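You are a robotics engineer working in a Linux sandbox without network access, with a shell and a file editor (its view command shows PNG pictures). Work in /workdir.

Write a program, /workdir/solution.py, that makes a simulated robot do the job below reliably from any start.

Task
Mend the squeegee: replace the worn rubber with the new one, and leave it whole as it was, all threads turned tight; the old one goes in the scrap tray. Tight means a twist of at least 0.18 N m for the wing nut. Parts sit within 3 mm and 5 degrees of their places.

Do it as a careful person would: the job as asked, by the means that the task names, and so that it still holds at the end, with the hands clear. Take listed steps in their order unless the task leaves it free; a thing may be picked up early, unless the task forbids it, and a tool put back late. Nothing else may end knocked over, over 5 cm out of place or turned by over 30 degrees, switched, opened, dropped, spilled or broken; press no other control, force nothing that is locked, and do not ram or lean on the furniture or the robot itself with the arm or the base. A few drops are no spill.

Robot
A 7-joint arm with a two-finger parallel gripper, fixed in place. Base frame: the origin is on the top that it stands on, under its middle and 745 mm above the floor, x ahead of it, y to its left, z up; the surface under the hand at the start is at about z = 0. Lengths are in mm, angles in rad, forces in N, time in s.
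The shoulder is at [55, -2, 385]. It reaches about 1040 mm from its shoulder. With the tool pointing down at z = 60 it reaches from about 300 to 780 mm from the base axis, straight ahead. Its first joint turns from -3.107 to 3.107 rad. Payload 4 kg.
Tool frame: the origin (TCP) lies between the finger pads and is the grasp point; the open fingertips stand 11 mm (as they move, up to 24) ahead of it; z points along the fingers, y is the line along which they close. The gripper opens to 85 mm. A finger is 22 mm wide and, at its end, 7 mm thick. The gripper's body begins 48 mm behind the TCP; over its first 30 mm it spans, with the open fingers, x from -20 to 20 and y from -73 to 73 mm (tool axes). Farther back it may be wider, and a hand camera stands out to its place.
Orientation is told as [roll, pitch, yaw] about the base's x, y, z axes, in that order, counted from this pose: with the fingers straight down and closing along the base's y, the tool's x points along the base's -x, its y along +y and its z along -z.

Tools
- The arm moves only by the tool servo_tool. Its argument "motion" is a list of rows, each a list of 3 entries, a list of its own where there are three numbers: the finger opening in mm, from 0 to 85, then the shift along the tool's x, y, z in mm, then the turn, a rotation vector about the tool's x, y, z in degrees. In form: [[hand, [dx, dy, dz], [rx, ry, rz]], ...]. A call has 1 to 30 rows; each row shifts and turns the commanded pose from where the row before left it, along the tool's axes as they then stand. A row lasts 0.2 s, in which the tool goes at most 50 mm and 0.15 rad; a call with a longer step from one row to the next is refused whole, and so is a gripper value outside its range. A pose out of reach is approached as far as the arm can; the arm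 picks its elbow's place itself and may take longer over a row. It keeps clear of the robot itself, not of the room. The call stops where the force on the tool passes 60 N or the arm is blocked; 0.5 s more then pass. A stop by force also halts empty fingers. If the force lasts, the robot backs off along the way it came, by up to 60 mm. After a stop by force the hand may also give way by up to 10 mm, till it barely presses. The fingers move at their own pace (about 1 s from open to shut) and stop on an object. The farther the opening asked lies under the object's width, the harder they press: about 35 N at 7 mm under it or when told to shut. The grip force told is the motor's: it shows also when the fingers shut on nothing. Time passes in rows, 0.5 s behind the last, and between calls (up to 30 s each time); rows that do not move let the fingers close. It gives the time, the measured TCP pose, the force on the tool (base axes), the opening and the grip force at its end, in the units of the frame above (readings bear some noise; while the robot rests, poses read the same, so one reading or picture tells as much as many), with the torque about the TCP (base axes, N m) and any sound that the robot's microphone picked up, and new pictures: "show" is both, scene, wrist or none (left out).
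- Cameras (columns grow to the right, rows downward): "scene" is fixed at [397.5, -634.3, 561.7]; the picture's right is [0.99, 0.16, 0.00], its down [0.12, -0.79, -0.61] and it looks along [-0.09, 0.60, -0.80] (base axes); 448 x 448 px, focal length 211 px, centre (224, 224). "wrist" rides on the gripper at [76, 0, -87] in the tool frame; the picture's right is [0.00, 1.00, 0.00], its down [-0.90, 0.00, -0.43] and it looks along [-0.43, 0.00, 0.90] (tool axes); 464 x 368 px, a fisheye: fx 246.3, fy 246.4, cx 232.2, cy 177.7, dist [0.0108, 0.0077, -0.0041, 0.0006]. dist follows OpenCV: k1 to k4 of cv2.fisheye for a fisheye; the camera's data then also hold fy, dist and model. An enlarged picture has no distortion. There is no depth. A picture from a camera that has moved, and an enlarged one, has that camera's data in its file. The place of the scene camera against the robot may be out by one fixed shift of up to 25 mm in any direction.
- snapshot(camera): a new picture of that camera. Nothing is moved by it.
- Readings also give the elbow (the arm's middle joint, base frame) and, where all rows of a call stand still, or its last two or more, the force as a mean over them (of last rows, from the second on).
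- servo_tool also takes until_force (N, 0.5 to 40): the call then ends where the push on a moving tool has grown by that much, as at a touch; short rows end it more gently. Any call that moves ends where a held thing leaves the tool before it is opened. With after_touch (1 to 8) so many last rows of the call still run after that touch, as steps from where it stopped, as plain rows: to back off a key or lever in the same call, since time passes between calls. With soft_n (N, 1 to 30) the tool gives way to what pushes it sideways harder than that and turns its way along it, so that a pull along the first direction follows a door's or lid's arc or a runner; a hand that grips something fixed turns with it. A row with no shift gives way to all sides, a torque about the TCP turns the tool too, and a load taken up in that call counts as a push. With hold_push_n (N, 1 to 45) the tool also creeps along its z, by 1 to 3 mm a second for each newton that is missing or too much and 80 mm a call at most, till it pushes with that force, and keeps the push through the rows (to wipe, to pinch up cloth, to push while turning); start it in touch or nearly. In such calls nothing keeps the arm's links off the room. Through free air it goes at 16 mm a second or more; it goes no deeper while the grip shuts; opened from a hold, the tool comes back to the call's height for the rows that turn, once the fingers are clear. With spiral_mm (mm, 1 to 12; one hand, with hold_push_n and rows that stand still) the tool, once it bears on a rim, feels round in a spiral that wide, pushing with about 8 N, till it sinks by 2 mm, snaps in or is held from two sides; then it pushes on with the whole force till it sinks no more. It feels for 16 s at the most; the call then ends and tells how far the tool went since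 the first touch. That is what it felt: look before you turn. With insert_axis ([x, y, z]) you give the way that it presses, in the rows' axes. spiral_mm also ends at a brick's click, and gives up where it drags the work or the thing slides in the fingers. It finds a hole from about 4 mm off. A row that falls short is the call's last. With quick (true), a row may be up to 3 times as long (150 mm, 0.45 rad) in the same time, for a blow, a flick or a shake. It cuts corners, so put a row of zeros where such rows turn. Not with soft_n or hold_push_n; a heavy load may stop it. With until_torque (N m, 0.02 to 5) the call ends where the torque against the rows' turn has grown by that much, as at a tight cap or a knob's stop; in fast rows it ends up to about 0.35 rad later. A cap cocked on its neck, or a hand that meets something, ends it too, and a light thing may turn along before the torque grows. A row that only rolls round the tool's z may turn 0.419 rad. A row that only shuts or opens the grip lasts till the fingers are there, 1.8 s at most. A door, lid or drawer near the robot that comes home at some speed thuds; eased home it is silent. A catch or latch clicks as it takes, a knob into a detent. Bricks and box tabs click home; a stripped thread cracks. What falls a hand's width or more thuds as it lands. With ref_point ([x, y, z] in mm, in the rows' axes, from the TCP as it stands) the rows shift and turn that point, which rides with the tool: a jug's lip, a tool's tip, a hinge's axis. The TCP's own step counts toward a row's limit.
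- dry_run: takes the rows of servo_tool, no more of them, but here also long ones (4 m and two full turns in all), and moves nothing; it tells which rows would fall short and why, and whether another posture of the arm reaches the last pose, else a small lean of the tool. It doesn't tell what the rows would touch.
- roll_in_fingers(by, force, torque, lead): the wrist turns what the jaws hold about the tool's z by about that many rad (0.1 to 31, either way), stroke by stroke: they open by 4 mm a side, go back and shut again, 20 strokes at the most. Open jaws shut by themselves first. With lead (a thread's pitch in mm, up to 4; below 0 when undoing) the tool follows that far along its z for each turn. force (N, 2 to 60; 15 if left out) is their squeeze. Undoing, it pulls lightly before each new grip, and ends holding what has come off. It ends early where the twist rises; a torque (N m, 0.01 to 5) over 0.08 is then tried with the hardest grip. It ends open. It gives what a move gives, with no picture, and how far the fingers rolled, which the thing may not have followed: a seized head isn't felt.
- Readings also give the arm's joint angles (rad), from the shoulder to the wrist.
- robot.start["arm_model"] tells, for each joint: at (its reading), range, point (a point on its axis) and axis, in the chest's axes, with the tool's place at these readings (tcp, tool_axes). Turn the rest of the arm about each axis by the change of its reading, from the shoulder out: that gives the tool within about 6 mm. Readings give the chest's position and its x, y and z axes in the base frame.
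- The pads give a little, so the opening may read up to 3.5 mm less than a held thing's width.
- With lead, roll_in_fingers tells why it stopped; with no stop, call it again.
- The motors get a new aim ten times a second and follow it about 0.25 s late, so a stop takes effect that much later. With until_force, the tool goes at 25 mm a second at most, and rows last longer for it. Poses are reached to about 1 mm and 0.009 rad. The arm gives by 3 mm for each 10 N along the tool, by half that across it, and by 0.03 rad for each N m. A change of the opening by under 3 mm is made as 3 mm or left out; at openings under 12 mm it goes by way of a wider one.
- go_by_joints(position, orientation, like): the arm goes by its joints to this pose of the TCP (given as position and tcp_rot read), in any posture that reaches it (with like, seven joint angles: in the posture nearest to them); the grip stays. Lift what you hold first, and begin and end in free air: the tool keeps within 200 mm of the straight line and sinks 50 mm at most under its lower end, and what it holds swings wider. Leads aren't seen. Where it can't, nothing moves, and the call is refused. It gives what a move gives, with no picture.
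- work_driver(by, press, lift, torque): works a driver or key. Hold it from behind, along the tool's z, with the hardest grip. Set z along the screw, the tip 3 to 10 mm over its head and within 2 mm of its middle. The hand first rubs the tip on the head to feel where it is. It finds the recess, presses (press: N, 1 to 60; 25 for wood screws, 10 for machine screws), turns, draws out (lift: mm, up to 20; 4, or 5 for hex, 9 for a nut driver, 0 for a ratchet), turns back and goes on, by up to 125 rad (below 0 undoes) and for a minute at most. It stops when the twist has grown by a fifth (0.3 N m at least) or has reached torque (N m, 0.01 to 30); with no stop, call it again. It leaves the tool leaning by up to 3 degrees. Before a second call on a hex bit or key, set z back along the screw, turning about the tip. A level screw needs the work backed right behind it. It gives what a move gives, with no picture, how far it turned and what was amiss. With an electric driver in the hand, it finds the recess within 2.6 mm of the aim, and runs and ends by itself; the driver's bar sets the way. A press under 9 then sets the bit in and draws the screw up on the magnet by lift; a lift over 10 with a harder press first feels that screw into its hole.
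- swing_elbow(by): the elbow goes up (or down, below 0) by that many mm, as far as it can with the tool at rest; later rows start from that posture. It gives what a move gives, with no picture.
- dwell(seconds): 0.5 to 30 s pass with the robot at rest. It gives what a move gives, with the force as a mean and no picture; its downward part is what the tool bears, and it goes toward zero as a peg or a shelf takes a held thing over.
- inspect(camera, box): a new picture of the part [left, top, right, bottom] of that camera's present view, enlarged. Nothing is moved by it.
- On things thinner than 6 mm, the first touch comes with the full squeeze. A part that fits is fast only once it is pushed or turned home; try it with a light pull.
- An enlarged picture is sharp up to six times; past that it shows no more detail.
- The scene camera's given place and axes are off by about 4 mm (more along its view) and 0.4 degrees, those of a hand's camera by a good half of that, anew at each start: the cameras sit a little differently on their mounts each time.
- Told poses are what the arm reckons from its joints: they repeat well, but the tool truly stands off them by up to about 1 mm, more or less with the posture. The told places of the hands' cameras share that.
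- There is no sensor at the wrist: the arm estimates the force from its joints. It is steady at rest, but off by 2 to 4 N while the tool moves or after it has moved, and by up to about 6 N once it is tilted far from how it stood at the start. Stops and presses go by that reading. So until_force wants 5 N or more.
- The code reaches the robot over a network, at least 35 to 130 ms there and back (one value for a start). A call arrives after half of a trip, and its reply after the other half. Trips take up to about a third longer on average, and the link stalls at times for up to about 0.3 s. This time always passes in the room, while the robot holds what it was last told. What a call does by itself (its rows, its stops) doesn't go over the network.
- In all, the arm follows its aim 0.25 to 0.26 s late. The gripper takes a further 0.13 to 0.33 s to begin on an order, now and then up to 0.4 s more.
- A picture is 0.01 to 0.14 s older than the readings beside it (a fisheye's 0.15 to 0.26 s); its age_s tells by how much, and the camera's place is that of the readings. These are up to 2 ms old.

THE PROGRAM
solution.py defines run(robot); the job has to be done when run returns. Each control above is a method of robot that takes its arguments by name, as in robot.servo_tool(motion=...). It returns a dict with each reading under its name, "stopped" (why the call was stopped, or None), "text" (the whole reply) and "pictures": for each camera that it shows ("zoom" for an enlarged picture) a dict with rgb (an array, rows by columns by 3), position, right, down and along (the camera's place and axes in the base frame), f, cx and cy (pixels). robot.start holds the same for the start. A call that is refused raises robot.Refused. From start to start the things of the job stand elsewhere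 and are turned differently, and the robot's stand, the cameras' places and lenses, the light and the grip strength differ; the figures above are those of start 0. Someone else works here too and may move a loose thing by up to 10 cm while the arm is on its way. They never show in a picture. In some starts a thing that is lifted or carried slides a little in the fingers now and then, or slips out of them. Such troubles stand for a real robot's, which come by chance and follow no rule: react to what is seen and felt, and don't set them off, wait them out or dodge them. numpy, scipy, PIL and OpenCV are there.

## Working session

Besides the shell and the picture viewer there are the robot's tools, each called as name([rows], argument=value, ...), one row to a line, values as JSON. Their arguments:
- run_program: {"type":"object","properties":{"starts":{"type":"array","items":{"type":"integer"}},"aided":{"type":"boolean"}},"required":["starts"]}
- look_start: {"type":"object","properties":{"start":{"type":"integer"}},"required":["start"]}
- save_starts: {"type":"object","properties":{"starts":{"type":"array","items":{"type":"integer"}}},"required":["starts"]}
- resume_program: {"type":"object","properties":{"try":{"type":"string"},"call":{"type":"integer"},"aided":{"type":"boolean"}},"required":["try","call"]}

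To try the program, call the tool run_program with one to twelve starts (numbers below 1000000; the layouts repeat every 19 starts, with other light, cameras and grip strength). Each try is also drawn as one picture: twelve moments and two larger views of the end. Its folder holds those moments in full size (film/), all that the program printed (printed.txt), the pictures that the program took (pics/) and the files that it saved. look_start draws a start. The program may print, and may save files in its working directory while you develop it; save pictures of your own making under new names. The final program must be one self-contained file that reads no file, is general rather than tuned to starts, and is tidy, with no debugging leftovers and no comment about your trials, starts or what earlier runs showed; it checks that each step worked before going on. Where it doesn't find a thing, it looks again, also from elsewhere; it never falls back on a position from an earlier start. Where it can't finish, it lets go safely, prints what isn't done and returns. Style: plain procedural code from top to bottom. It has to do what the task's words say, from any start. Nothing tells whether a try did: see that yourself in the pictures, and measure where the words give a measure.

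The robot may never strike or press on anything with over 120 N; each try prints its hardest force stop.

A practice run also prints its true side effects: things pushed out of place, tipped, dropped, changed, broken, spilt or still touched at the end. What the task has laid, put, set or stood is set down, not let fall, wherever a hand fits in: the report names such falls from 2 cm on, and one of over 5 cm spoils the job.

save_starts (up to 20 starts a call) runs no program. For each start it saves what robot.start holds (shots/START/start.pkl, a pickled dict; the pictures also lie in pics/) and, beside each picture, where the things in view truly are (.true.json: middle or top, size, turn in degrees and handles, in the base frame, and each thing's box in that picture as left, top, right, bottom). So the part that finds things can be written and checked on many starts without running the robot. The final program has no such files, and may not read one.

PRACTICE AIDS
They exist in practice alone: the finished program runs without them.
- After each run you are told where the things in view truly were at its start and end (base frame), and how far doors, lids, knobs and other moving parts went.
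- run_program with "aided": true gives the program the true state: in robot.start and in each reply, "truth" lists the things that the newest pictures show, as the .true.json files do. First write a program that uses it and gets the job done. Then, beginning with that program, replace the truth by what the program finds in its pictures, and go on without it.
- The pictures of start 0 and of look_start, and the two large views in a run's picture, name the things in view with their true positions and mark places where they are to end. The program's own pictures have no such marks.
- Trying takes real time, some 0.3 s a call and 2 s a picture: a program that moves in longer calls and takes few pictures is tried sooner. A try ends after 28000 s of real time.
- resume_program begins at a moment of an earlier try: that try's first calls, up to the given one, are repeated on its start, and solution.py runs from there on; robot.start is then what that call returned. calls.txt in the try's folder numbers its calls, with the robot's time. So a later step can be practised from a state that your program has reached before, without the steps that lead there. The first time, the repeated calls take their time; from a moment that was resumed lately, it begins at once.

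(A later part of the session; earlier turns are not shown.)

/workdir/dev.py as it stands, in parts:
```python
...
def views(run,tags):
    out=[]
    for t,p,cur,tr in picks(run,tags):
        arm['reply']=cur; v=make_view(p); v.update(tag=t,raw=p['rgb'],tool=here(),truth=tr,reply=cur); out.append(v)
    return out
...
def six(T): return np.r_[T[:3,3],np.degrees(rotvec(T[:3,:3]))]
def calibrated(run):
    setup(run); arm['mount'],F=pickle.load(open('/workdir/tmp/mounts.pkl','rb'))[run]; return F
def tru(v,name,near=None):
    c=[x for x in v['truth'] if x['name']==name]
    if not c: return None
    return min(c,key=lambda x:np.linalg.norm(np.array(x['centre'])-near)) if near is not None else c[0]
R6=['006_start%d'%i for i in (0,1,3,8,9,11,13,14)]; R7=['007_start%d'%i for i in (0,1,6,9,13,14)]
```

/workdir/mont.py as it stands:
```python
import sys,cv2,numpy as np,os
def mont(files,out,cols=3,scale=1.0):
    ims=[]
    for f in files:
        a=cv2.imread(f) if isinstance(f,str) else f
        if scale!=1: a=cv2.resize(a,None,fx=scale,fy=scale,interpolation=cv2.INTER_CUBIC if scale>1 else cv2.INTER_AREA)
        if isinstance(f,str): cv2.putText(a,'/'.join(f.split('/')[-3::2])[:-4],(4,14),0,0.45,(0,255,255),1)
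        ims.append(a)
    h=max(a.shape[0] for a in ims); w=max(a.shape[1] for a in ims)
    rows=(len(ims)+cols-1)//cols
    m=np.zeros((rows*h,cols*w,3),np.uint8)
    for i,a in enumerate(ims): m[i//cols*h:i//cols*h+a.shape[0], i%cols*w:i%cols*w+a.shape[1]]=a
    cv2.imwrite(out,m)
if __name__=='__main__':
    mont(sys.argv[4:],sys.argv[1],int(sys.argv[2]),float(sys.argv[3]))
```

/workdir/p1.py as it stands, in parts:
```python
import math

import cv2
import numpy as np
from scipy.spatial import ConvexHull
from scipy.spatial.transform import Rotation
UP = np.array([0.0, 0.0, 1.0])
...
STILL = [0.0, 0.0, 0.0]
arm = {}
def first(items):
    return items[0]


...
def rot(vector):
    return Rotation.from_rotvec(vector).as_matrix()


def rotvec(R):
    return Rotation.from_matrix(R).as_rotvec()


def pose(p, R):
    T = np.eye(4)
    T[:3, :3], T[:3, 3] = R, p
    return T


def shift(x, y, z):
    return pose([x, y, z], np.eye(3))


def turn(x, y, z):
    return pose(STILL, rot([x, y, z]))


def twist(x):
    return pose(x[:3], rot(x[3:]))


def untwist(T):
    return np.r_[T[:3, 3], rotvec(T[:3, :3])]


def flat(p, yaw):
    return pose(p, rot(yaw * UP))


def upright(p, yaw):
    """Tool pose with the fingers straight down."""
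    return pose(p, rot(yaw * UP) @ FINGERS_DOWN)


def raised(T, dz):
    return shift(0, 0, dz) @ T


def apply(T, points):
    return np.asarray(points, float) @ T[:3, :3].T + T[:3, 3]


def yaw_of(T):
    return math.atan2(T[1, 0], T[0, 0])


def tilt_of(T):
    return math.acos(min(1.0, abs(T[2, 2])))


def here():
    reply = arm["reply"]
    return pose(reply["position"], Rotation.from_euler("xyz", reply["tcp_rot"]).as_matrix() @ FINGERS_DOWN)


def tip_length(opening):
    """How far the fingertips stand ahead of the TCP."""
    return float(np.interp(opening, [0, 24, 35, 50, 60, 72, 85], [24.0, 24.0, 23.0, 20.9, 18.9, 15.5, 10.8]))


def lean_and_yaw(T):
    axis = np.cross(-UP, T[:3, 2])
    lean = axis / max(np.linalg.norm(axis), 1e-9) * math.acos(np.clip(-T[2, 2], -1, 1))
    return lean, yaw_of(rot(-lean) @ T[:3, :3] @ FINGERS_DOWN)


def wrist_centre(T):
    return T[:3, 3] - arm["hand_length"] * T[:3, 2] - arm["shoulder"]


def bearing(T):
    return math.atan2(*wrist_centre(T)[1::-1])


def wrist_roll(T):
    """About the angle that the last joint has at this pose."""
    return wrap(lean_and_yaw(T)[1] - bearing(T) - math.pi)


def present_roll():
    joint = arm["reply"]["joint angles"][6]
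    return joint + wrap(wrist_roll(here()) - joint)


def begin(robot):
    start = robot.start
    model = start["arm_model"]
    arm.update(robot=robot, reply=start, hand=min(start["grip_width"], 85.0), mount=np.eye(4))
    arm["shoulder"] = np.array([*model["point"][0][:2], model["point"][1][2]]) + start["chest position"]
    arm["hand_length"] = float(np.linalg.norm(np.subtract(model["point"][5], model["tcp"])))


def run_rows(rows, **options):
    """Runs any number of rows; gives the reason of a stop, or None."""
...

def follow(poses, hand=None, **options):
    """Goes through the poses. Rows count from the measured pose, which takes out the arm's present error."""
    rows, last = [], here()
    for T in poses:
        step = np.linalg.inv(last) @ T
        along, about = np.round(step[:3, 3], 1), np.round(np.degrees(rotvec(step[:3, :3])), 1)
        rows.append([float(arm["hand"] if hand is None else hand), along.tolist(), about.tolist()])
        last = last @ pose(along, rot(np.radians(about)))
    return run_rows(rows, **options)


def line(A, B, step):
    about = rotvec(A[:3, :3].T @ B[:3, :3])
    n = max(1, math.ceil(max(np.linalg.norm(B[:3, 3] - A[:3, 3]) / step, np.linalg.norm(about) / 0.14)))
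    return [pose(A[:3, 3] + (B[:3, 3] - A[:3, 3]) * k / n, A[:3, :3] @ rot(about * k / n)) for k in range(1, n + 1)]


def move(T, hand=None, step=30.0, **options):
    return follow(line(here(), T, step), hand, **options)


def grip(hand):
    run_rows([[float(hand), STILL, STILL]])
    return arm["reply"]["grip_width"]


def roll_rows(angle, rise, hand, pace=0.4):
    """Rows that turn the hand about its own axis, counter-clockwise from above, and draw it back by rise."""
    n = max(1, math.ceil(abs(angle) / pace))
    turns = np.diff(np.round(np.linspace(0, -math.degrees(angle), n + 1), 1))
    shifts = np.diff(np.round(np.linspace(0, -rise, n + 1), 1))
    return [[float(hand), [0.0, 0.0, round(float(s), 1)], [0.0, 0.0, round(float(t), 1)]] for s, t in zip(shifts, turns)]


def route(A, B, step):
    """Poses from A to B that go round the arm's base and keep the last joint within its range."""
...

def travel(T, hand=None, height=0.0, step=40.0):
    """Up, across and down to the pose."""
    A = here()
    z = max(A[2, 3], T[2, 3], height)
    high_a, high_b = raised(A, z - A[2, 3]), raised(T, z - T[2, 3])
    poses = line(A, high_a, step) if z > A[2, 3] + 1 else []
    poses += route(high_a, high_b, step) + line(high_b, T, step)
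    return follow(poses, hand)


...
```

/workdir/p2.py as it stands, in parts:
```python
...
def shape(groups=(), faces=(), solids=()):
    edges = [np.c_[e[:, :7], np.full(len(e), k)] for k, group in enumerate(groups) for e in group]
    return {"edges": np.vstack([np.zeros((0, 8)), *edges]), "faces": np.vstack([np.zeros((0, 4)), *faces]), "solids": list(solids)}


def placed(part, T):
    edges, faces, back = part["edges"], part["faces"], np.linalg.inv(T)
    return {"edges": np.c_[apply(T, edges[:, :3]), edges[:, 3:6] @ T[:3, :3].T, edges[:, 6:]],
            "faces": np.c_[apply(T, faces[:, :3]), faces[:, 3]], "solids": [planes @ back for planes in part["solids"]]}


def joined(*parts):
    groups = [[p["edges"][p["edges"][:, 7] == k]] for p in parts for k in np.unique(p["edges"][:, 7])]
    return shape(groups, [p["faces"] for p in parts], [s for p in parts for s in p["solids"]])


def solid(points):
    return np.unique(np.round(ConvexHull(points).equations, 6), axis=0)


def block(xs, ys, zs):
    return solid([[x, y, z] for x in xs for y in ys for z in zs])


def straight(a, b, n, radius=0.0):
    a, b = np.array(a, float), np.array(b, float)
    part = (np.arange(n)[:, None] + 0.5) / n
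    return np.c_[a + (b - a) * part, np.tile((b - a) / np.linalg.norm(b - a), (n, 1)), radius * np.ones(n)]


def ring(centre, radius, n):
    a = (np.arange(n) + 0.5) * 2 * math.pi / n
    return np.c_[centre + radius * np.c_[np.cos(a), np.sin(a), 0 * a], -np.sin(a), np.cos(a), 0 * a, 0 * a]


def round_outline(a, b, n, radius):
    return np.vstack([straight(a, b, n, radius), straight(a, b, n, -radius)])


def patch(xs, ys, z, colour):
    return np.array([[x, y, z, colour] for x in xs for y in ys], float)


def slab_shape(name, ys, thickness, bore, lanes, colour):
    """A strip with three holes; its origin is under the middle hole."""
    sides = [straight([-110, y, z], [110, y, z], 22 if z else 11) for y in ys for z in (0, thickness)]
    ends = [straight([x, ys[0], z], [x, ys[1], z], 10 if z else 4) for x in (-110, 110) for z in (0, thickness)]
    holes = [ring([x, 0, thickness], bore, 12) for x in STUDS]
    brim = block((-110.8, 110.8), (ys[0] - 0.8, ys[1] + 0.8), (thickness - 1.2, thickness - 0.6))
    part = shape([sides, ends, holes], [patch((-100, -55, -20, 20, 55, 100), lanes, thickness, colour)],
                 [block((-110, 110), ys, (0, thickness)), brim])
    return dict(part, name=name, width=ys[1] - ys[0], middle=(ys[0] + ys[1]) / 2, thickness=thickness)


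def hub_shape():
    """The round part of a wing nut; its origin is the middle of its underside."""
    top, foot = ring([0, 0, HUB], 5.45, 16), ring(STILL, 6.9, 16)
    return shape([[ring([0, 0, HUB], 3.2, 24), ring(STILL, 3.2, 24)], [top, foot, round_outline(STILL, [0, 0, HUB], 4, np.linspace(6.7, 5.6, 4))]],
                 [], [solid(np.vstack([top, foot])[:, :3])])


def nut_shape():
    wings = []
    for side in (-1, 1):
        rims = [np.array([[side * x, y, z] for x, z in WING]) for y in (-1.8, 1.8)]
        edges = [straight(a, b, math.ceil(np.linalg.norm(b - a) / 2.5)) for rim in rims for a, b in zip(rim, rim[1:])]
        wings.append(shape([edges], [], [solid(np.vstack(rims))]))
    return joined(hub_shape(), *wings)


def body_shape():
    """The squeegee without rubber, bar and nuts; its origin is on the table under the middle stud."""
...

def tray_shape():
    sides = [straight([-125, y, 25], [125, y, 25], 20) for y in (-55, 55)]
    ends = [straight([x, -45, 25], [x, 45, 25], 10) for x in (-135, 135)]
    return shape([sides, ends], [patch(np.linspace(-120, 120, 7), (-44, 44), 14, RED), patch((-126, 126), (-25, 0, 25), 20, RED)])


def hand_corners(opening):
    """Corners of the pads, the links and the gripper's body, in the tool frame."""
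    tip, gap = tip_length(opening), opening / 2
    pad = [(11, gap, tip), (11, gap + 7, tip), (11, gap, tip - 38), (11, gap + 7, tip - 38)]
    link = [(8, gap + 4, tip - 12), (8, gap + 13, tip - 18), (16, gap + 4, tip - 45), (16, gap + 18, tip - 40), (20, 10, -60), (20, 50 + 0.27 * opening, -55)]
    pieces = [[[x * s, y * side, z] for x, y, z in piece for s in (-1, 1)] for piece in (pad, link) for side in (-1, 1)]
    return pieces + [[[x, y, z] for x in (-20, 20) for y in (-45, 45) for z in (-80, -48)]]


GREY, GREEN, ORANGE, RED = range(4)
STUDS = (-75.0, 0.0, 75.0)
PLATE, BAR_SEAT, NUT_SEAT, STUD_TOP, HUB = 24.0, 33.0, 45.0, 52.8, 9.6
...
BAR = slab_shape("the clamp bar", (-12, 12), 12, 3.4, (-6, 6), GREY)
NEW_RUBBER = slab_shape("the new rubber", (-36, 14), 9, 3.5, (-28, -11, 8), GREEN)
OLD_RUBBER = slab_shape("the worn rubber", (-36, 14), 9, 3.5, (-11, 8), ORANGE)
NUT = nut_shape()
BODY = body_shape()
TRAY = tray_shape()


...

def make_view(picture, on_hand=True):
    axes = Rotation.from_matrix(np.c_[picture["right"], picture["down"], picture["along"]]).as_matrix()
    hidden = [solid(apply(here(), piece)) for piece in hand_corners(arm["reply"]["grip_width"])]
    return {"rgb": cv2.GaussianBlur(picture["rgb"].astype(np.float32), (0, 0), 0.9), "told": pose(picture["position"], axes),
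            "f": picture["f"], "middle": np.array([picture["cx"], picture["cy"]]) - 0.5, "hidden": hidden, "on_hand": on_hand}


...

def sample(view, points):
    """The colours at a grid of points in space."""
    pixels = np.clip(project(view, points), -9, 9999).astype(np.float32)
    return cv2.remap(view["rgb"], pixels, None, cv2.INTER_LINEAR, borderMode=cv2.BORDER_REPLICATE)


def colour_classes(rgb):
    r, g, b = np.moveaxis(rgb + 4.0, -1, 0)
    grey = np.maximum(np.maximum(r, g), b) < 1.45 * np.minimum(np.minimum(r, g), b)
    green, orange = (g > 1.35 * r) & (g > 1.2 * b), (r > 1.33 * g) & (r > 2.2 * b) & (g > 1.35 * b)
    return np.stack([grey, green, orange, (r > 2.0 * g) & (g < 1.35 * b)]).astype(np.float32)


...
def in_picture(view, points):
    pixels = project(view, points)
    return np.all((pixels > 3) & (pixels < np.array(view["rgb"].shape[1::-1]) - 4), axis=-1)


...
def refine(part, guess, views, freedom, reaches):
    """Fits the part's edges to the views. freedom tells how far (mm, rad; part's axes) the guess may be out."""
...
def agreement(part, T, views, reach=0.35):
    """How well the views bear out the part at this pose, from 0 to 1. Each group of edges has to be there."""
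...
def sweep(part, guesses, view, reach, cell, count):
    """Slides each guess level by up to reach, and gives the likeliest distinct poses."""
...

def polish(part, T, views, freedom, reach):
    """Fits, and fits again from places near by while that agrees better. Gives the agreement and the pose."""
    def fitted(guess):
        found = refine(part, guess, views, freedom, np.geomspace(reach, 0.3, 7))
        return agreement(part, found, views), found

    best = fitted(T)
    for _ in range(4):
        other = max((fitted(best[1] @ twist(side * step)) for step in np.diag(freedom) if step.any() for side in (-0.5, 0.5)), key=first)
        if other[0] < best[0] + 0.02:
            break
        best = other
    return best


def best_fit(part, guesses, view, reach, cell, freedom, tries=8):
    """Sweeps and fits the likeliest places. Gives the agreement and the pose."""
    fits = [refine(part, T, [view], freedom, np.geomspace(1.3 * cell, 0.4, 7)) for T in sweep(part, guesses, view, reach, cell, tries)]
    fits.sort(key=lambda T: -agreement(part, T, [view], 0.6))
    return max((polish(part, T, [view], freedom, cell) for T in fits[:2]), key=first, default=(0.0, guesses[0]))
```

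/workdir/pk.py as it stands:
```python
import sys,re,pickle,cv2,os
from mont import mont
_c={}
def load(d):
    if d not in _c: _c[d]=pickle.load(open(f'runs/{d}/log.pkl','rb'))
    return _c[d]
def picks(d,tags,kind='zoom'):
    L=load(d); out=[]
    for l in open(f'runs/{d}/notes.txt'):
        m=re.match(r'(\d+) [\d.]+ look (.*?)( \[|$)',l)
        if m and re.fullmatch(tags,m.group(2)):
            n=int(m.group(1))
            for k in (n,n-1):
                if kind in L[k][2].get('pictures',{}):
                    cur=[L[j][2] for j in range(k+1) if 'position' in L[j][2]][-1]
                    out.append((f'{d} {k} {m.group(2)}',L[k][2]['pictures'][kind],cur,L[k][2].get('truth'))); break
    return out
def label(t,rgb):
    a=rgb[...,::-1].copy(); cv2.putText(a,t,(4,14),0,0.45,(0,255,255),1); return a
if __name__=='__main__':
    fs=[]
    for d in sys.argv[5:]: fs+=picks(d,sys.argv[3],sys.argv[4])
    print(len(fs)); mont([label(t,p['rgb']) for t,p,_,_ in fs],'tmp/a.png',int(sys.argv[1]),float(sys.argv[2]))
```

View /workdir/tmp/a.png

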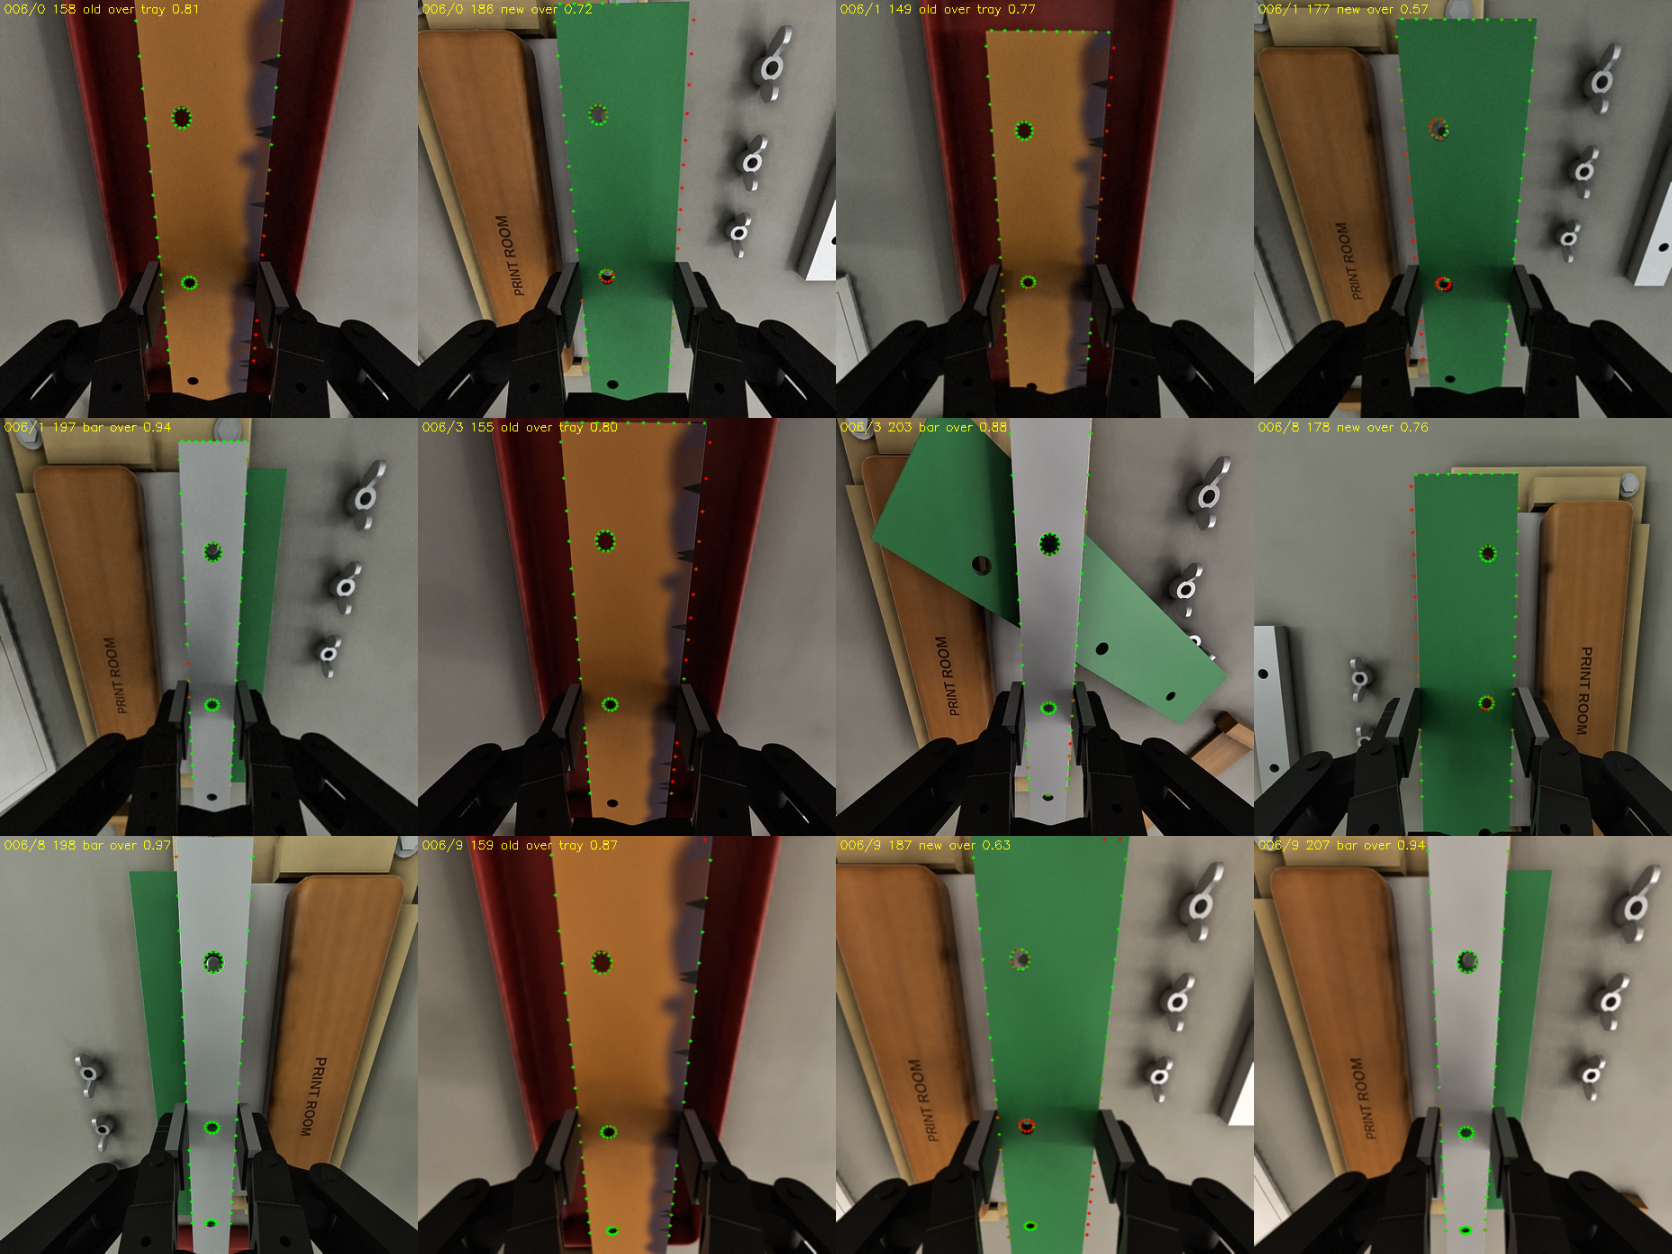

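```bash
cd /workdir && cat > t8.py <<'E'
exec(open('dev.py').read())
ims=[]
for run in R6:
    F=calibrated(run)
    for v in views(run,'new over|old over tray'):
        part,nm=(NEW_RUBBER,'new rubber') if 'new' in v['tag'] else (BAR,'clamp bar') if 'bar' in v['tag'] else (OLD_RUBBER,'worn rubber')
        w=v['reply']['grip_width']
        if abs(w-part['width'])>4: continue
        n=tru(v,nm)
        S=flat(n['centre'],math.radians(n['yaw']))@shift(0,-part['middle'],-part['thickness']/2)
        out=[]
        for ww in (w,w-.7):
            sq=placed(part,shift(0,part['middle'],0)@np.diag([1,ww/50,1,1])@shift(0,-part['middle'],0))
            q,T=polish(sq,S@shift(2,0,1.5)@turn(0,.02,0),[v],[6,.5,3,.02,.1,.005],2.5)
            out+=[round(q,2),six(np.linalg.inv(S)@T)]
        print(v['tag'][9:],w,*out,n['tilt'])
E
python3 t8.py
cat > t9.py <<'E'
exec(open('dev.py').read())
ims=[]
LY=shift(0,0,7)@turn(1.71,0,0)
for run in R7:
    F=calibrated(run)
    for v in views(run,'dropped|dropped near'):
        n=tru(v,'wing nut',apply(F,[60,-130,0]))
        if n is None: continue
        near='near' in v['tag']
        c=np.array([*n['centre'][:2],0])+([5,-6,0] if near else [25,-30,0])
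        cell=.7 if near else 1.0
        gs=[flat(c,a)@S for a in np.arange(0,2*math.pi,cell*2.6/17) for S in (np.eye(4),LY)]
        t=time.time()
        q,T=best_fit(NUT,gs,v,cell*(24 if near else 50),cell,[3,3,2,.1,.1,.1])
        print(v['tag'],round(q,2),np.round(apply(T,[0,0,9.3])-n['centre'],1),n['tilt'],round(math.degrees(math.acos(T[2,2]))),round(math.degrees(yaw_of(T))-n['yaw'])%180,round(time.time()-t,1))
E
python3 t9.py
```

```text
0 158 old over tray 48.1 0.99 [0.72 0.07 0.37 0.4  0.19 0.2 ] 0.96 [ 0.95  0.06  1.04 -0.12 -0.14  0.19] 1
0 186 new over 48.5 0.9 [ 0.74  0.12 -0.64  0.84  4.66 -0.1 ] 0.89 [ 0.77  0.08  0.16  0.37  4.79 -0.08] 5
1 149 old over tray 48.0 0.98 [ 0.2  -1.06 -0.11  0.48  0.32  0.07] 0.89 [ 0.17 -1.04  0.45 -0.01  0.49  0.05] 1
1 177 new over 48.0 0.92 [-0.08 -1.22  0.06  0.76 -0.14  0.36] 0.91 [-0.12 -1.27  0.83  0.03  0.03  0.4 ] 0
3 155 old over tray 48.1 0.98 [ 0.79  0.36  0.92  0.34  0.23 -0.21] 0.95 [ 1.05  0.33  1.66 -0.39 -0.01 -0.21] 0
8 178 new over 48.0 0.97 [ 0.62 -0.41 -0.53  0.48 -0.86 -0.03] 0.94 [ 0.62 -0.46  0.63  0.25 -1.49 -0.07] 1
9 159 old over tray 48.0 0.99 [-0.17 -0.32  0.4   0.12 -0.22 -0.08] 0.92 [ 0.09 -0.32  0.98 -0.52 -0.55 -0.1 ] 0
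9 187 new over 48.0 0.88 [-0.23 -0.26 -0.08  1.08  0.14 -0.01] 0.92 [ 0.   -0.28  0.63  0.37 -0.25 -0.02] 0
11 158 old over tray 47.9 1.0 [ 1.14  0.09 -0.    0.2  -0.    0.02] 0.95 [ 1.4   0.07  0.63 -0.52 -0.32  0.01] 0
11 186 new over 47.9 0.91 [0.65 0.03 0.05 0.62 0.01 0.01] 0.93 [ 0.88  0.02  0.67 -0.06 -0.32 -0.  ] 0
13 158 old over tray 48.0 0.98 [-0.27 -0.03  0.28 -0.05  0.21  0.13] 0.92 [-0.27 -0.04  1.04 -0.49  0.55  0.13] 0
13 186 new over 48.3 0.92 [-0.83 -0.05 -0.2   0.7   0.06 -0.18] 0.94 [-0.89 -0.08  0.12 -0.04 -0.11 -0.18] 0
14 158 old over tray 48.0 0.99 [ 0.28  0.24 -0.48  0.14  0.17 -0.13] 0.91 [ 0.29  0.21  0.1  -0.48  0.28 -0.13] 0
14 186 new over 47.6 0.91 [ 0.23  0.41  0.45  0.26 -0.19  0.08] 0.88 [ 0.2   0.39  0.8  -0.33 -0.39  0.07] 0
007_start0 91 dropped 0.86 [ 1.   1.9 -2.9] 98 100 0 0.4
007_start0 93 dropped near 0.84 [1.4 0.6 0.2] 98 98 0 0.5
007_start0 95 dropped near 0.74 [ 1.2  0.9 -0.1] 98 97 177 0.4
007_start1 83 dropped 0.67 [ 0.2 -0.4  0.2] 0 7 178 0.4
007_start1 85 dropped near 0.81 [ 0.1 -1.   0.6] 0 1 0 0.5
007_start1 87 dropped near 0.77 [0.7 0.2 2.1] 0 0 0 0.4
007_start1 95 dropped 0.68 [ 0.4 -1.6 -3.6] 0 13 172 0.4
007_start1 97 dropped near 0.77 [ 0.7 -0.5  0.9] 0 1 0 0.4
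007_start1 99 dropped near 0.77 [ 1.  -1.   1.8] 0 0 1 0.4
007_start1 107 dropped 0.73 [ 0.6 -0.4 -0.4] 0 10 0 0.4
007_start1 109 dropped near 0.81 [ 0.4 -0.5  0.9] 0 1 0 0.4
007_start1 111 dropped near 0.77 [ 1.5 -0.5  2.7] 0 0 0 0.6
007_start1 119 dropped 0.68 [ 0.4 -0.9 -0.5] 0 2 0 0.4
007_start1 121 dropped near 0.76 [ 0.5 -0.8  1.1] 0 2 0 0.4
007_start1 123 dropped near 0.77 [ 1.  -0.3  1.2] 0 1 1 0.4
007_start6 83 dropped 0.7 [0.2 1.5 0.1] 0 8 1 0.6
007_start6 85 dropped near 0.8 [0.  1.6 0.5] 0 1 179 0.4
007_start6 87 dropped near 0.77 [0.1 2.2 1.9] 0 1 0 0.4
007_start6 95 dropped 0.76 [ -0.   -9.9 -24.1] 98 82 5 0.6
007_start6 97 dropped near 0.83 [ 0.1 -0.1  1.8] 98 98 0 0.5
007_start6 99 dropped near 0.84 [-0.3  1.2  1.4] 98 99 0 0.5
007_start13 83 dropped 0.85 [-0.1  0.   0.5] 98 99 2 0.6
007_start13 85 dropped near 0.87 [-0.2 -1.6  0.9] 98 98 1 0.4
007_start13 87 dropped near 0.8 [-0.4  0.5  0.2] 98 98 4 0.7
007_start14 83 dropped 0.63 [ 0.6  1.  -0.6] 0 9 8 0.5
007_start14 85 dropped near 0.84 [1.6 0.2 0.6] 0 1 0 0.4
007_start14 87 dropped near 0.79 [0.3 0.2 1.7] 0 1 0 0.4
007_start14 95 dropped 0.68 [ 0.3  1.2 -3.5] 0 11 10 0.6
007_start14 97 dropped near 0.79 [ 0.7 -1.3  0.3] 0 2 0 0.4
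007_start14 99 dropped near 0.79 [0.5 0.2 1.4] 0 0 0 0.4
```

```bash
cd /workdir && df -h . | tail -1 && cp p1.py old/p1_v1.py && cp p2.py old/p2_v1.py && python3 - <<'E'
s=open('p1.py').read()
s=s.replace('''import math

import cv2
import numpy as np
''','''"""Mends the squeegee: takes off the wing nuts, the clamp bar and the worn rubber, and builds it up with the new rubber."""
import itertools
import math

import cv2
import numpy as np
from scipy.optimize import least_squares
''')
s=s.replace('''def tilt_of(T):
    return math.acos(min(1.0, abs(T[2, 2])))
''','''def tilt_of(T):
    return math.acos(np.clip(T[2, 2], -1, 1))


def near(A, B, distance, angle):
    return np.linalg.norm(A[:3, 3] - B[:3, 3]) < distance and np.linalg.norm(rotvec(A[:3, :3].T @ B[:3, :3])) < angle
''')
s=s.replace('''min(start["grip_width"], 85.0), mount=np.eye(4))''','''min(start["grip_width"], 85.0), load=None)''')
a=s.index('def follow'); b=s.index('def line')
s=s[:a]+'''def rows_through(poses, hand):
    """Rows count from the measured pose, which takes out the arm's present error."""
    rows, last = [], here()
    for T in poses:
        step = np.linalg.inv(last) @ T
        along, about = np.round(step[:3, 3], 1), np.round(np.degrees(rotvec(step[:3, :3])), 1)
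        rows.append([float(hand), along.tolist(), about.tolist()])
        last = last @ pose(along, rot(np.radians(about)))
    return rows


'''+s[b:]
s=s.replace('''def move(T, hand=None, step=30.0, **options):
    return follow(line(here(), T, step), hand, **options)''','''def move(T, step=30.0, **options):
    return run_rows(rows_through(line(here(), T, step), arm["hand"]), **options)''')
s=s[:s.index('def travel')].rstrip()+'\n\n'
open('p1.py','w').write(s)

s=open('p2.py').read()
s=s.replace('''    return dict(part, name=name, width=ys[1] - ys[0], middle=(ys[0] + ys[1]) / 2, thickness=thickness)''',
'''    return dict(part, name=name, width=ys[1] - ys[0], middle=(ys[0] + ys[1]) / 2, span=110, cell=2.5, distance=115, sure=0.55,
                freedom=[6, 6, 12, 0.25, 0.12, 0.05], stances=stances)''')
s=s.replace('''    part = shape([sides, ends, holes], [patch(''','''    stances = [shift(0, 0, z) for z in (0, 20, 42)] + [shift(0, 0, 25) @ turn(a, b, 0) for a, b in ((0.4, 0), (-0.4, 0), (0, 0.3), (0, -0.3))]
    part = shape([sides, ends, holes], [patch(''')
s=s.replace('''    return joined(hub_shape(), *wings)
''','''    stances = [shift(0, 0, z) @ T for z in (0, 28, 48) for T in (np.eye(4), shift(0, 0, 7) @ turn(1.71, 0, 0))]
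    return dict(joined(hub_shape(), *wings), name="a wing nut", span=17, cell=0.7, distance=76, sure=0.5,
                freedom=[3, 3, 3, 0.12, 0.12, 0.12], stances=stances)


def stud_shape():
    """A stud where it comes through the bar; its origin is level with the bar's top."""
    tip = ring([0, 0, STUD_TOP - NUT_SEAT], 2.05, 24)
    return shape([[ring(STILL, 3.35, 64)], [tip, round_outline([0, 0, 1], [0, 0, 6], 6, 3.0)]], [],
                 [solid(np.vstack([ring(STILL, 2.9, 12), ring([0, 0, 6.5], 2.9, 12), tip])[:, :3])])
''')
a=s.index('def tray_shape'); b=s.index('def hand_corners')
s=s[:a]+'''def tray_shape():
    sides = [straight([-125, y, 25], [125, y, 25], 20) for y in (-55, 55)]
    ends = [straight([x, -45, 25], [x, 45, 25], 10) for x in (-135, 135)]
    faces = [patch(np.linspace(-120, 120, 7), (-47, 47), 22, RED), patch((-127, 127), (-25, 0, 25), 22, RED)]
    return dict(shape([sides, ends], faces), name="the scrap tray", span=135, cell=4.0, distance=200, sure=0.4,
                freedom=[8, 8, 0, 0, 0, 0.06], stances=[np.eye(4)])


def whole_shape():
    """The squeegee as it looks from afar."""
    sides = [straight([-105, y, z], [105, y, z], 20) for y, z in ((-12, NUT_SEAT), (12, NUT_SEAT), (-36, BAR_SEAT))]
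    ends = [straight([x, a, z], [x, b, z], 6) for x in (-110, 110) for a, b, z in ((-12, 12, NUT_SEAT), (-36, -14, BAR_SEAT))]
    faces = [patch(np.linspace(-95, 95, 8), (45, 70), 52, ORANGE), patch((-103, -45, -30, 30, 45, 103), (-5, 5), NUT_SEAT, GREY)]
    return dict(shape([sides, ends], faces), span=110, cell=3.0)


'''+s[b:]
s=s.replace('''GREY, GREEN, ORANGE, RED = range(4)''','''def hand_outline(opening):
    """The outermost points of the fingertips, the gripper, the wrist and the camera, in the tool frame."""
    tip, gap = tip_length(opening), opening / 2
    rims = [(11, gap, tip), (11, gap + 7, tip), (11, gap + 7, tip - 12), (20, 50 + 0.27 * opening, -48), (40, 40, -130), (40, 40, -240)]
    camera = [[x, y, z] for x in (60, 105) for y in (-45, 45) for z in (-75, -120)]
    return np.array([[x * s, y * side, z] for x, y, z in rims for s in (-1, 0, 1) for side in (-1, 1)] + camera)


GREY, GREEN, ORANGE, RED = range(4)''')
s=s.replace('''BODY = body_shape()
TRAY = tray_shape()
''','''STUD = stud_shape()
BODY = body_shape()
WHOLE = whole_shape()
TRAY = tray_shape()
''')
a=s.index('def make_view'); b=s.index('def sample')
s=s[:a]+'''eyes = {}


def set_up_cameras(pictures):
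    """Notes where the cameras are, and their colour cast, as most of the room is grey."""
    for camera, picture in pictures.items():
        rgb = picture["rgb"].reshape(-1, 3).astype(np.float32) + 1
        rgb = rgb[rgb.mean(1) > np.median(rgb.mean(1))]
        eyes[camera] = {"gains": np.median(rgb.mean(1, keepdims=True) / rgb, axis=0), "error": np.eye(4)}
        eyes[camera]["wide"] = make_view(picture, camera)
    eyes["wrist"]["in tool"] = np.linalg.inv(here()) @ eyes["wrist"]["wide"]["told"]


def make_view(picture, camera):
    axes = Rotation.from_matrix(np.c_[picture["right"], picture["down"], picture["along"]]).as_matrix()
    return {"rgb": cv2.GaussianBlur(picture["rgb"].astype(np.float32) * eyes[camera]["gains"], (0, 0), 0.9),
            "camera": camera, "told": pose(picture["position"], axes), "f": picture["f"],
            "middle": np.array([picture["cx"], picture["cy"]]) - 0.5, "fisheye": picture.get("model") == "fisheye",
            "hidden": [solid(apply(here(), piece)) for piece in hand_corners(arm["reply"]["grip_width"])]}


def wide_view(camera):
    arm["reply"] = arm["robot"].dwell(seconds=0.5)
    return make_view(arm["robot"].snapshot(camera=camera)["pictures"][camera], camera)


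def look(points, camera="wrist"):
    """An enlarged view that holds the points."""
    arm["reply"] = arm["robot"].dwell(seconds=0.5)
    wide = eyes[camera]["wide"]
    pixels = project(dict(wide, told=here() @ eyes[camera]["in tool"]) if camera == "wrist" else wide, points)
    size = np.array(wide["rgb"].shape[1::-1])
    low = np.clip(pixels.min(0) - 4, 0, size - 40)
    high = np.clip(pixels.max(0) + 4, low + 40, size)
    reply = arm["robot"].inspect(camera=camera, box=[int(edge) for edge in (*low, *high)])
    return make_view(reply["pictures"]["zoom"], camera)


def around(T, radius):
    return ring(T[:3, 3], radius, 16)[:, :3]


def camera_of(view):
    return view["told"] @ eyes[view["camera"]]["error"]


def project(view, points):
    p = apply(np.linalg.inv(camera_of(view)), points)
    depth = np.maximum(p[..., 2:], 1e-3)
    if view["fisheye"]:
        aside = np.linalg.norm(p[..., :2], axis=-1, keepdims=True) + 1e-9
        depth = aside / np.arctan2(aside, p[..., 2:])
    return view["middle"] + view["f"] * p[..., :2] / depth


'''+s[b:]
s=s.replace('''def polish(part, T, views, freedom, reach):''','''def spun(part, T, stances=(np.eye(4),)):
    """Guesses for a part near T that may be turned any way about the vertical."""
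    return [flat(T[:3, 3], a) @ stance for stance in stances for a in np.arange(0, 2 * math.pi, 2.6 * part["cell"] / part["span"])]


def polish(part, T, views, freedom, reach):''')
s=s.rstrip()+'''


def colour_spots(view, colour):
    """Places within the arm's reach that show a patch of this colour, the clearest first."""
    ticks = np.arange(-900, 901, 6.0)
    grid = np.stack(np.broadcast_arrays(ticks[None], ticks[:, None], 25.0), -1)
    mask = colour_classes(sample(view, grid))[colour] * in_picture(view, grid).astype(np.float32)
    score = cv2.GaussianBlur(mask, (0, 0), 6) - cv2.GaussianBlur(mask, (0, 0), 18)
    peaks = (score >= cv2.dilate(score, np.ones((25, 25)))) & (score > 0.08) & (np.linalg.norm(grid, axis=2) < 950)
    return [shift(x, y, 0) for x, y, _ in grid[peaks][np.argsort(-score[peaks])]]

'''
open('p2.py','w').write(s)
E
cat > p3.py <<'E'

# Getting about. The bench's frame is the squeegee's: x along the bar, y toward the handle and the card behind it.

bench = {}
STAND = [block((-115, 120), (-160, 160), (0, 110)), block((-20, 140), (-80, 80), (0, 450))]
STATION = shape(solids=[block((-135, 135), (-24, 100), (0, 16)), *BODY["solids"],
                        solid([[x, y, z] for x in (-320, 380) for y, z in ((120, 0), (210, 275), (450, 275), (450, 0))])])
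CARRY_HEIGHT = STUD_TOP + 6


def at(x, y, z):
    return bench["frame"] @ shift(x, y, z)


def on_bench(T):
    return np.linalg.inv(bench["frame"]) @ T


def in_work_area(T):
    x, y, _ = on_bench(T)[:3, 3]
    return -540 < x < 500 and -350 < y < 150 and 180 < np.linalg.norm(T[:2, 3] - arm["shoulder"][:2]) < 920


def obstacles(but):
    things = [placed(thing, thing["pose"]) for thing in bench["things"] if thing is not but]
    return STAND + [planes for part in (placed(STATION, bench["frame"]), *things) for planes in part["solids"]]


def gaps(points, solids):
    """About how far the points keep from each solid."""
    return np.array([(points @ planes[:, :3].T + planes[:, 3]).max(1).min() for planes in solids])


def strain(T, opening, solids):
    """What speaks against a pose of the hand: its reach, the last joint's range and things in the way."""
    reach, points = np.linalg.norm(wrist_centre(T)), apply(T, hand_outline(opening))
    room = min(points[:, 2].min(), gaps(points, solids).min())
    return max(0.0, reach - 712, 262 - reach) + 0.1 * wrist_roll(T) ** 4 + 3 * max(0.0, 1 - room)


def over(T, distance):
    """A pose of the open hand that points at T from that distance and lies along it, as upright as may be."""
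    solids, out = obstacles(None), math.atan2(*(T[:2, 3] - arm["shoulder"][:2])[::-1])
    options = [(lean, flat(T[:3, 3], out) @ turn(0, -lean, 0) @ upright(STILL, yaw_of(T) - out + side) @ shift(0, 0, -distance))
               for lean in np.arange(-6, 13) * 0.05 for side in (0, math.pi)]
    return min(options, key=lambda option: 10 * abs(option[0]) + strain(option[1], 85, solids))[1]


def load_points():
    """Points of the held thing, in the tool frame."""
    return apply(arm["load"]["hold"], arm["load"]["edges"][:, :3]) if arm["load"] else np.zeros((0, 3))


def travel(T, hand=None):
    """Up, across and down to the pose, no higher than the things on the way ask. Tells whether the hand got there."""
    hand, step = arm["hand"] if hand is None else hand, 25.0 if arm["load"] else 40.0
    A, solids, points = here(), obstacles(arm["load"]), np.vstack([hand_outline(hand), load_points()])
    for lift in (0, 15, 35, 70, 120, 200, 280):
        high_a, high_b = (raised(P, max(A[2, 3], T[2, 3]) + lift - P[2, 3]) for P in (A, T))
        across = route(high_a, high_b, step)
        swept = [apply(P, points) for P in (high_a, *across)]
        room = np.array([gaps(place, solids) for place in swept])
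        low = min(place[:, 2].min() for place in swept) < 32 and not near(high_a, high_b, 12, 0.2)
        if not low and np.all(room.min(0) > np.minimum(4, np.minimum(room[0], room[-1]) - 0.5)):
            break
    up, down = ([] if near(P, Q, 1, 1) else line(P, Q, step) for P, Q in ((A, high_a), (high_b, T)))
    if not run_rows(rows_through(up + across + down, hand)) and not near(here(), T, 3, 0.03):
        move(T, step)
    return near(here(), T, 5, 0.06)


# Finding things. A thing is a shape with the pose where it was seen last.

def spot_squeegee():
    """Looks for the squeegee with both cameras; between looks the hand goes elsewhere, feeling its way."""
    lookout = raised(here(), max(0.0, 350 - here()[2, 3]))
    move(lookout)
    for swing in (0.0, 0.25, -0.25, 0.5, -0.5):
        if swing:
            move(raised(turn(0, 0, swing) @ lookout, 80), until_force=15)
        for camera in ("scene", "wrist"):
            for spot in colour_spots(wide_view(camera), ORANGE)[:3]:
                score, T = best_fit(WHOLE, spun(WHOLE, spot), look(around(spot, 200), camera), 90, 3.0, [8, 8, 12, 0, 0, 0.06])
                if score > 0.5:
                    return flat([*T[:2, 3], 0], yaw_of(T))
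    raise RuntimeError("the squeegee is nowhere to be seen")


def find_squeegee():
    bench.update(frame=spot_squeegee(), things=[])
    travel(over(at(0, -30, 0) @ turn(0, 0, math.pi / 2), 280), 85)
    score, T = best_fit(WHOLE, spun(WHOLE, at(0, 0, 0)), look(around(at(0, 0, 40), 190)), 70, 3.0, [8, 8, 5, 0, 0, 0.06])
    if score < 0.4:
        raise RuntimeError("what looked like the squeegee is something else")
    bench["frame"] = flat([*T[:2, 3], 0], yaw_of(T))


def assembly(rubber, *, bar=False, nuts=False):
    """The shape of the squeegee with these parts on it."""
    parts = [placed(rubber, shift(0, 0, PLATE))] if rubber else []
    parts += [placed(BAR, shift(0, 0, BAR_SEAT))] if bar else []
    return joined(*parts, *([placed(hub_shape(), shift(x, 0, NUT_SEAT)) for x in STUDS] if nuts else [BODY]))


def calibrate():
    """Looks at the squeegee from four sides, which tells both where it is and how the hand's camera is mounted."""
    model, guess, views, sights = assembly(OLD_RUBBER, bar=True, nuts=True), bench["frame"], [], []
    marks = np.array([[x, 0, NUT_SEAT + HUB] for x in STUDS] + [[x, y, 40] for x in (-100, 100) for y in (-25, 12)])
    sides = [upright(at(0, 0, 125)[:3, 3], yaw_of(guess) + 0.3 + k * math.pi / 2) for k in range(4)]
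    for T in sorted(sides, key=wrist_roll, reverse=present_roll() > 0):
        travel(T, 85)
        view = look(apply(guess, 1.15 * marks))
        score, seen = best_fit(model, [guess @ shift(0, 0, z) @ turn(0, 0, a) for z in (-6, 0, 6) for a in (-0.03, 0, 0.03)],
                               view, 22, 1.5, [5, 5, 5, 0.004, 0.004, 0.02], 3)
        if score > 0.45:
            views.append(view)
            sights.append(project(view, apply(seen, marks)))
    if len(views) < 3:
        raise RuntimeError("the squeegee can't be made out well enough")

    def misses(x):
        eyes["wrist"]["error"], bench["frame"] = twist(x[:6]), guess @ flat([x[6], x[7], 0], x[8])
        errors = [(project(view, apply(bench["frame"], marks)) - sight).ravel() * 280 / view["f"] for view, sight in zip(views, sights)]
        return np.concatenate([*errors, x[:6] / [2, 2, 4, 0.004, 0.004, 0.004]])

    misses(least_squares(misses, np.zeros(9), x_scale=[1, 1, 1, 0.01, 0.01, 0.01, 1, 1, 0.01]).x)


def measure_squeegee(model):
    """The squeegee has play in its jig. Measures it anew from both ends, and checks that it looks like the model."""
    views = []
    for T in sorted((upright(at(0, 0, 115)[:3, 3], yaw_of(bench["frame"]) + side) for side in (0, math.pi)), key=wrist_roll):
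        travel(T, 85)
        views.append(look(apply(bench["frame"], [[x, y, 40] for x in (-115, 115) for y in (-40, 40)])))
    score, T = polish(model, bench["frame"], views, [2.5, 2.5, 0, 0, 0, 0.015], 2.0)
    if score < 0.35:
        raise RuntimeError("the squeegee doesn't look as it should")
    bench["frame"] = T


def study(thing, guess):
    """Looks closely at the place from two sides. Gives how well the thing fits there, and its pose."""
    span, cell, distance = thing["span"], thing["cell"], thing["distance"]
    for _ in range(3):
        T, views = over(guess, distance), []
        aside = T @ shift(0, math.copysign(25 + 0.3 * distance, -on_bench(T)[1, 1] or 1.0), 0)
        for P in (aside, T):
            travel(P, 85)
            views.append(look(around(raised(guess, 8), span + 20 * cell)))
        level = pose(STILL, guess[:3, :3])
        _, found = best_fit(thing, spun(thing, guess, [level]), views[1], 24 * cell, cell, thing["freedom"])
        score, found = polish(thing, found, views, thing["freedom"], cell)
        settled = np.linalg.norm(found[:3, 3] - guess[:3, 3]) < 8 * cell and abs(found[:3, 0] @ guess[:3, 0]) > 0.96
        if settled or score < 0.5 * thing["sure"]:
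            break
        guess = found
    return score, found


def is_other(thing, T):
    return any(other is not thing and other["name"] == thing["name"] and near(other["pose"], T, 12, 4) for other in bench["things"])


def search(thing):
    """Goes over the table piece by piece, outward from where the thing was, and yields the likely poses."""
    cell = 1.4 * thing["cell"]
    x, y, _ = on_bench(thing["pose"])[:3, 3]
    offsets = sorted(itertools.product(range(-5, 6), repeat=2), key=np.linalg.norm)
    tiles = [at(x + 85 * cell * i, y + 85 * cell * j, 0) for i, j in offsets]
    for tile in list(filter(in_work_area, tiles))[:40]:
        height = min(2 * thing["distance"], 300)
        back = max(0.0, on_bench(tile)[1, 3] - 20)
        travel(over(tile @ shift(0, -back, 0) @ turn(0, 0, math.pi / 2), height), 85)
        view = look(around(raised(tile, 20), 60 * cell + thing["span"]))
        guesses = spun(thing, tile, thing["stances"])
        fits = [refine(thing, T, [view], thing["freedom"], np.geomspace(1.3 * cell, 0.4, 7)) for T in sweep(thing, guesses, view, 50 * cell, cell, 16)]
        scored = [(agreement(thing, T, [view], 0.6), T) for T in fits if not is_other(thing, T)]
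        for score, T in sorted(scored, key=first, reverse=True)[:2]:
            if score > 0.7 * thing["sure"]:
                yield T


def find(thing):
    """Looks for the thing where it was last, and else all over the table."""
    for guess in itertools.chain([thing["pose"]], search(thing)):
        score, T = study(thing, guess)
        if score > thing["sure"] and not is_other(thing, T):
            alike_both_ways = thing.get("middle") == 0
            thing["pose"] = T @ turn(0, 0, math.pi) if alike_both_ways and T[:3, 0] @ thing["pose"][:3, 0] < 0 else T
            return thing["pose"]
    raise RuntimeError(f"{thing['name']} can't be found")


def add_thing(part, T):
    bench["things"].append(dict(part, pose=T))
    return bench["things"][-1]


def discover(part, colour):
    """Finds a thing for the first time, beginning where its colour shows."""
    travel(over(at(0, -120, 0) @ turn(0, 0, math.pi / 2), 300), 85)
    spots = (spot for camera in ("wrist", "scene") for spot in colour_spots(wide_view(camera), colour))
    thing = add_thing(part, next(filter(in_work_area, spots), at(0, -150, 0)))
    find(thing)
    return thing


def bare_place(x, y, half_x, half_y):
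    """The place nearest to the wanted one where the table is bare for so far to each side."""
    travel(over(at(x, y, 0) @ turn(0, 0, math.pi / 2), 220), 85)
    view, cell = wide_view("wrist"), 3.0
    xs, ys = np.meshgrid(np.arange(-330, 331, cell), np.arange(-330, -20, cell))
    grid = apply(bench["frame"], np.stack([xs, ys, 0 * xs], -1))
    rgb = cv2.GaussianBlur(sample(view, grid), (0, 0), 0.8)
    light = rgb.mean(2) + 20
    rough = cv2.morphologyEx(light, cv2.MORPH_GRADIENT, np.ones((3, 3))) > 0.12 * light
    busy = rough | (light < 0.55 * np.median(light)) | (colour_classes(rgb)[GREY] == 0) | ~in_picture(view, grid)
    for thing in bench["things"]:
        for px, py, _ in apply(on_bench(thing["pose"]), thing["edges"][::4, :3]):
            busy |= np.hypot(xs - px, ys - py) < 6
    crowd = cv2.boxFilter(np.pad(busy[1:-1, 1:-1], 1, constant_values=True).astype(np.float32), -1,
                          (2 * round(half_x / cell) + 1, 2 * round(half_y / cell) + 1), normalize=False, borderType=cv2.BORDER_REPLICATE)
    far = np.maximum(np.linalg.norm(grid[..., :2] - arm["shoulder"][:2], axis=2) - 690, 0)
    best = np.argmin(np.hypot(xs - x, ys - y) + 15 * crowd + 5 * far)
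    return at(xs.flat[best], ys.flat[best], 0)


# Taking and laying down. A held thing has its pose in the tool frame as "hold".

def take(thing, grasp, opening, widths):
    """Closes the fingers on the thing, with the tool at grasp in its frame. Tells whether they hold so much."""
    T = thing["pose"] @ grasp
    if not travel(T @ shift(0, 0, -36), opening):
        return False
    move(T @ shift(0, 0, -16))
    if move(T, 2.0, until_force=7):
        move(here() @ shift(0, 0, -2))
    arm["load"], thing["hold"] = thing, np.linalg.inv(here()) @ thing["pose"]
    if near(here(), T, 6, 0.1) and widths[0] < grip(0) < widths[1]:
        thing["gripped"] = arm["reply"]["grip_width"]
        return True
    let_go(opening)
    return False


def holding():
    """Whether the load is still between the fingers. If it isn't, the hand opens and draws back."""
    if arm["load"] and abs(arm["reply"]["grip_width"] - arm["load"]["gripped"]) > max(2.0, 0.15 * arm["load"]["gripped"]):
        thing = arm["load"]
        let_go(arm["load"]["gripped"] + 12)
        x, y, z = on_bench(thing["pose"])[:3, 3]
        level = min(z, BAR_SEAT) if abs(x) < 110 and -36 < y < 85 else 0.0
        thing["pose"] = flat([*thing["pose"][:2, 3], level], yaw_of(thing["pose"]))
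    return arm["load"] is not None


def let_go(opening):
    arm["load"]["pose"], arm["load"] = here() @ arm["load"]["hold"], None
    grip(min(opening, 85))
    move(raised(here() @ shift(0, 0, -20), 25), 20)


def lift(height):
    """Raises the load straight up till its lowest point is at that height."""
    move(raised(here(), max(0.0, height - apply(here(), load_points())[:, 2].min())), 8)
    return holding()


def carry(T):
    arrived = travel(T)
    return holding() and arrived


def lower(T, height, force):
    """Brings the tool down on T from that height till the load bears. Gives how far above T that was."""
    move(raised(T, height + 3), 12)
    move(raised(T, height))
    move(raised(T, -3), max(1.0, (height + 3) / 28), until_force=force)
    return here()[2, 3] - T[2, 3]


def check_hold(slab):
    """Measures how the slab lies in the fingers now. Tells whether it could be made out."""
    if not holding():
        return False
    squeeze = shift(0, slab["middle"], 0) @ np.diag([1, slab["gripped"] / slab["width"], 1, 1]) @ shift(0, -slab["middle"], 0)
    model, view = placed(slab, squeeze), look(apply(here(), load_points()))
    guess, freedom = here() @ slab["hold"], [5, 1.5, 3, 0.03, 0.08, 0.015]
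    score, T = polish(model, guess, [view], freedom, 2.5)
    if score < 0.8:
        slid = [guess @ shift(0, 0, z) @ turn(0, a, 0) for z in (-4, 0, 4) for a in np.arange(-6, 7) * 0.06]
        score, T = max((score, T), best_fit(model, slid, view, 30, 1.5, freedom), key=first)
    if score > 0.6:
        slab["hold"] = np.linalg.inv(here()) @ T
    return score > 0.6


def slab_grasps(slab, attempt):
    """Grasps across the slab, each with its drawback. Later attempts favour other places along it."""
    favoured = (0, 0, 30, -30)[attempt % 4]
    for side, lean, along, rise in itertools.product((0, math.pi), np.arange(-5, 6) * 0.08, (-60, -30, 0, 30, 60), (2.0, 4.5)):
        grasp = shift(along, slab["middle"], rise + 11 * abs(math.sin(lean))) @ turn(0, lean, 0)
        yield 15 * abs(lean) + abs(along - favoured) / 6 + rise, grasp @ upright([0, 0, tip_length(slab["width"] - 1)], side)


def slide_on_studs(slab, goal):
    """Feels the slab's holes onto the studs. Tells whether it went down."""
    height = STUD_TOP + 3 - goal[2, 3]
    for x, y, a in ((0, 0, 0), (1, 0, 0), (-1, 0, 0), (0, 1, 0), (0, -1, 0), (0, 0, 1), (0, 0, -1), (1, 1, 0), (-1, -1, 0), (1, -1, 0), (-1, 1, 0)):
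        if not check_hold(slab):
            return False
        if lower(goal @ flat([1.3 * x, 1.3 * y, 0], 0.015 * a) @ np.linalg.inv(slab["hold"]), height, 10) < height - 12:
            return holding()
        if not lift(CARRY_HEIGHT):
            return False
    return False


def set_down(slab, place):
    """Lays the held slab down level at the place. Tells whether it came to rest there."""
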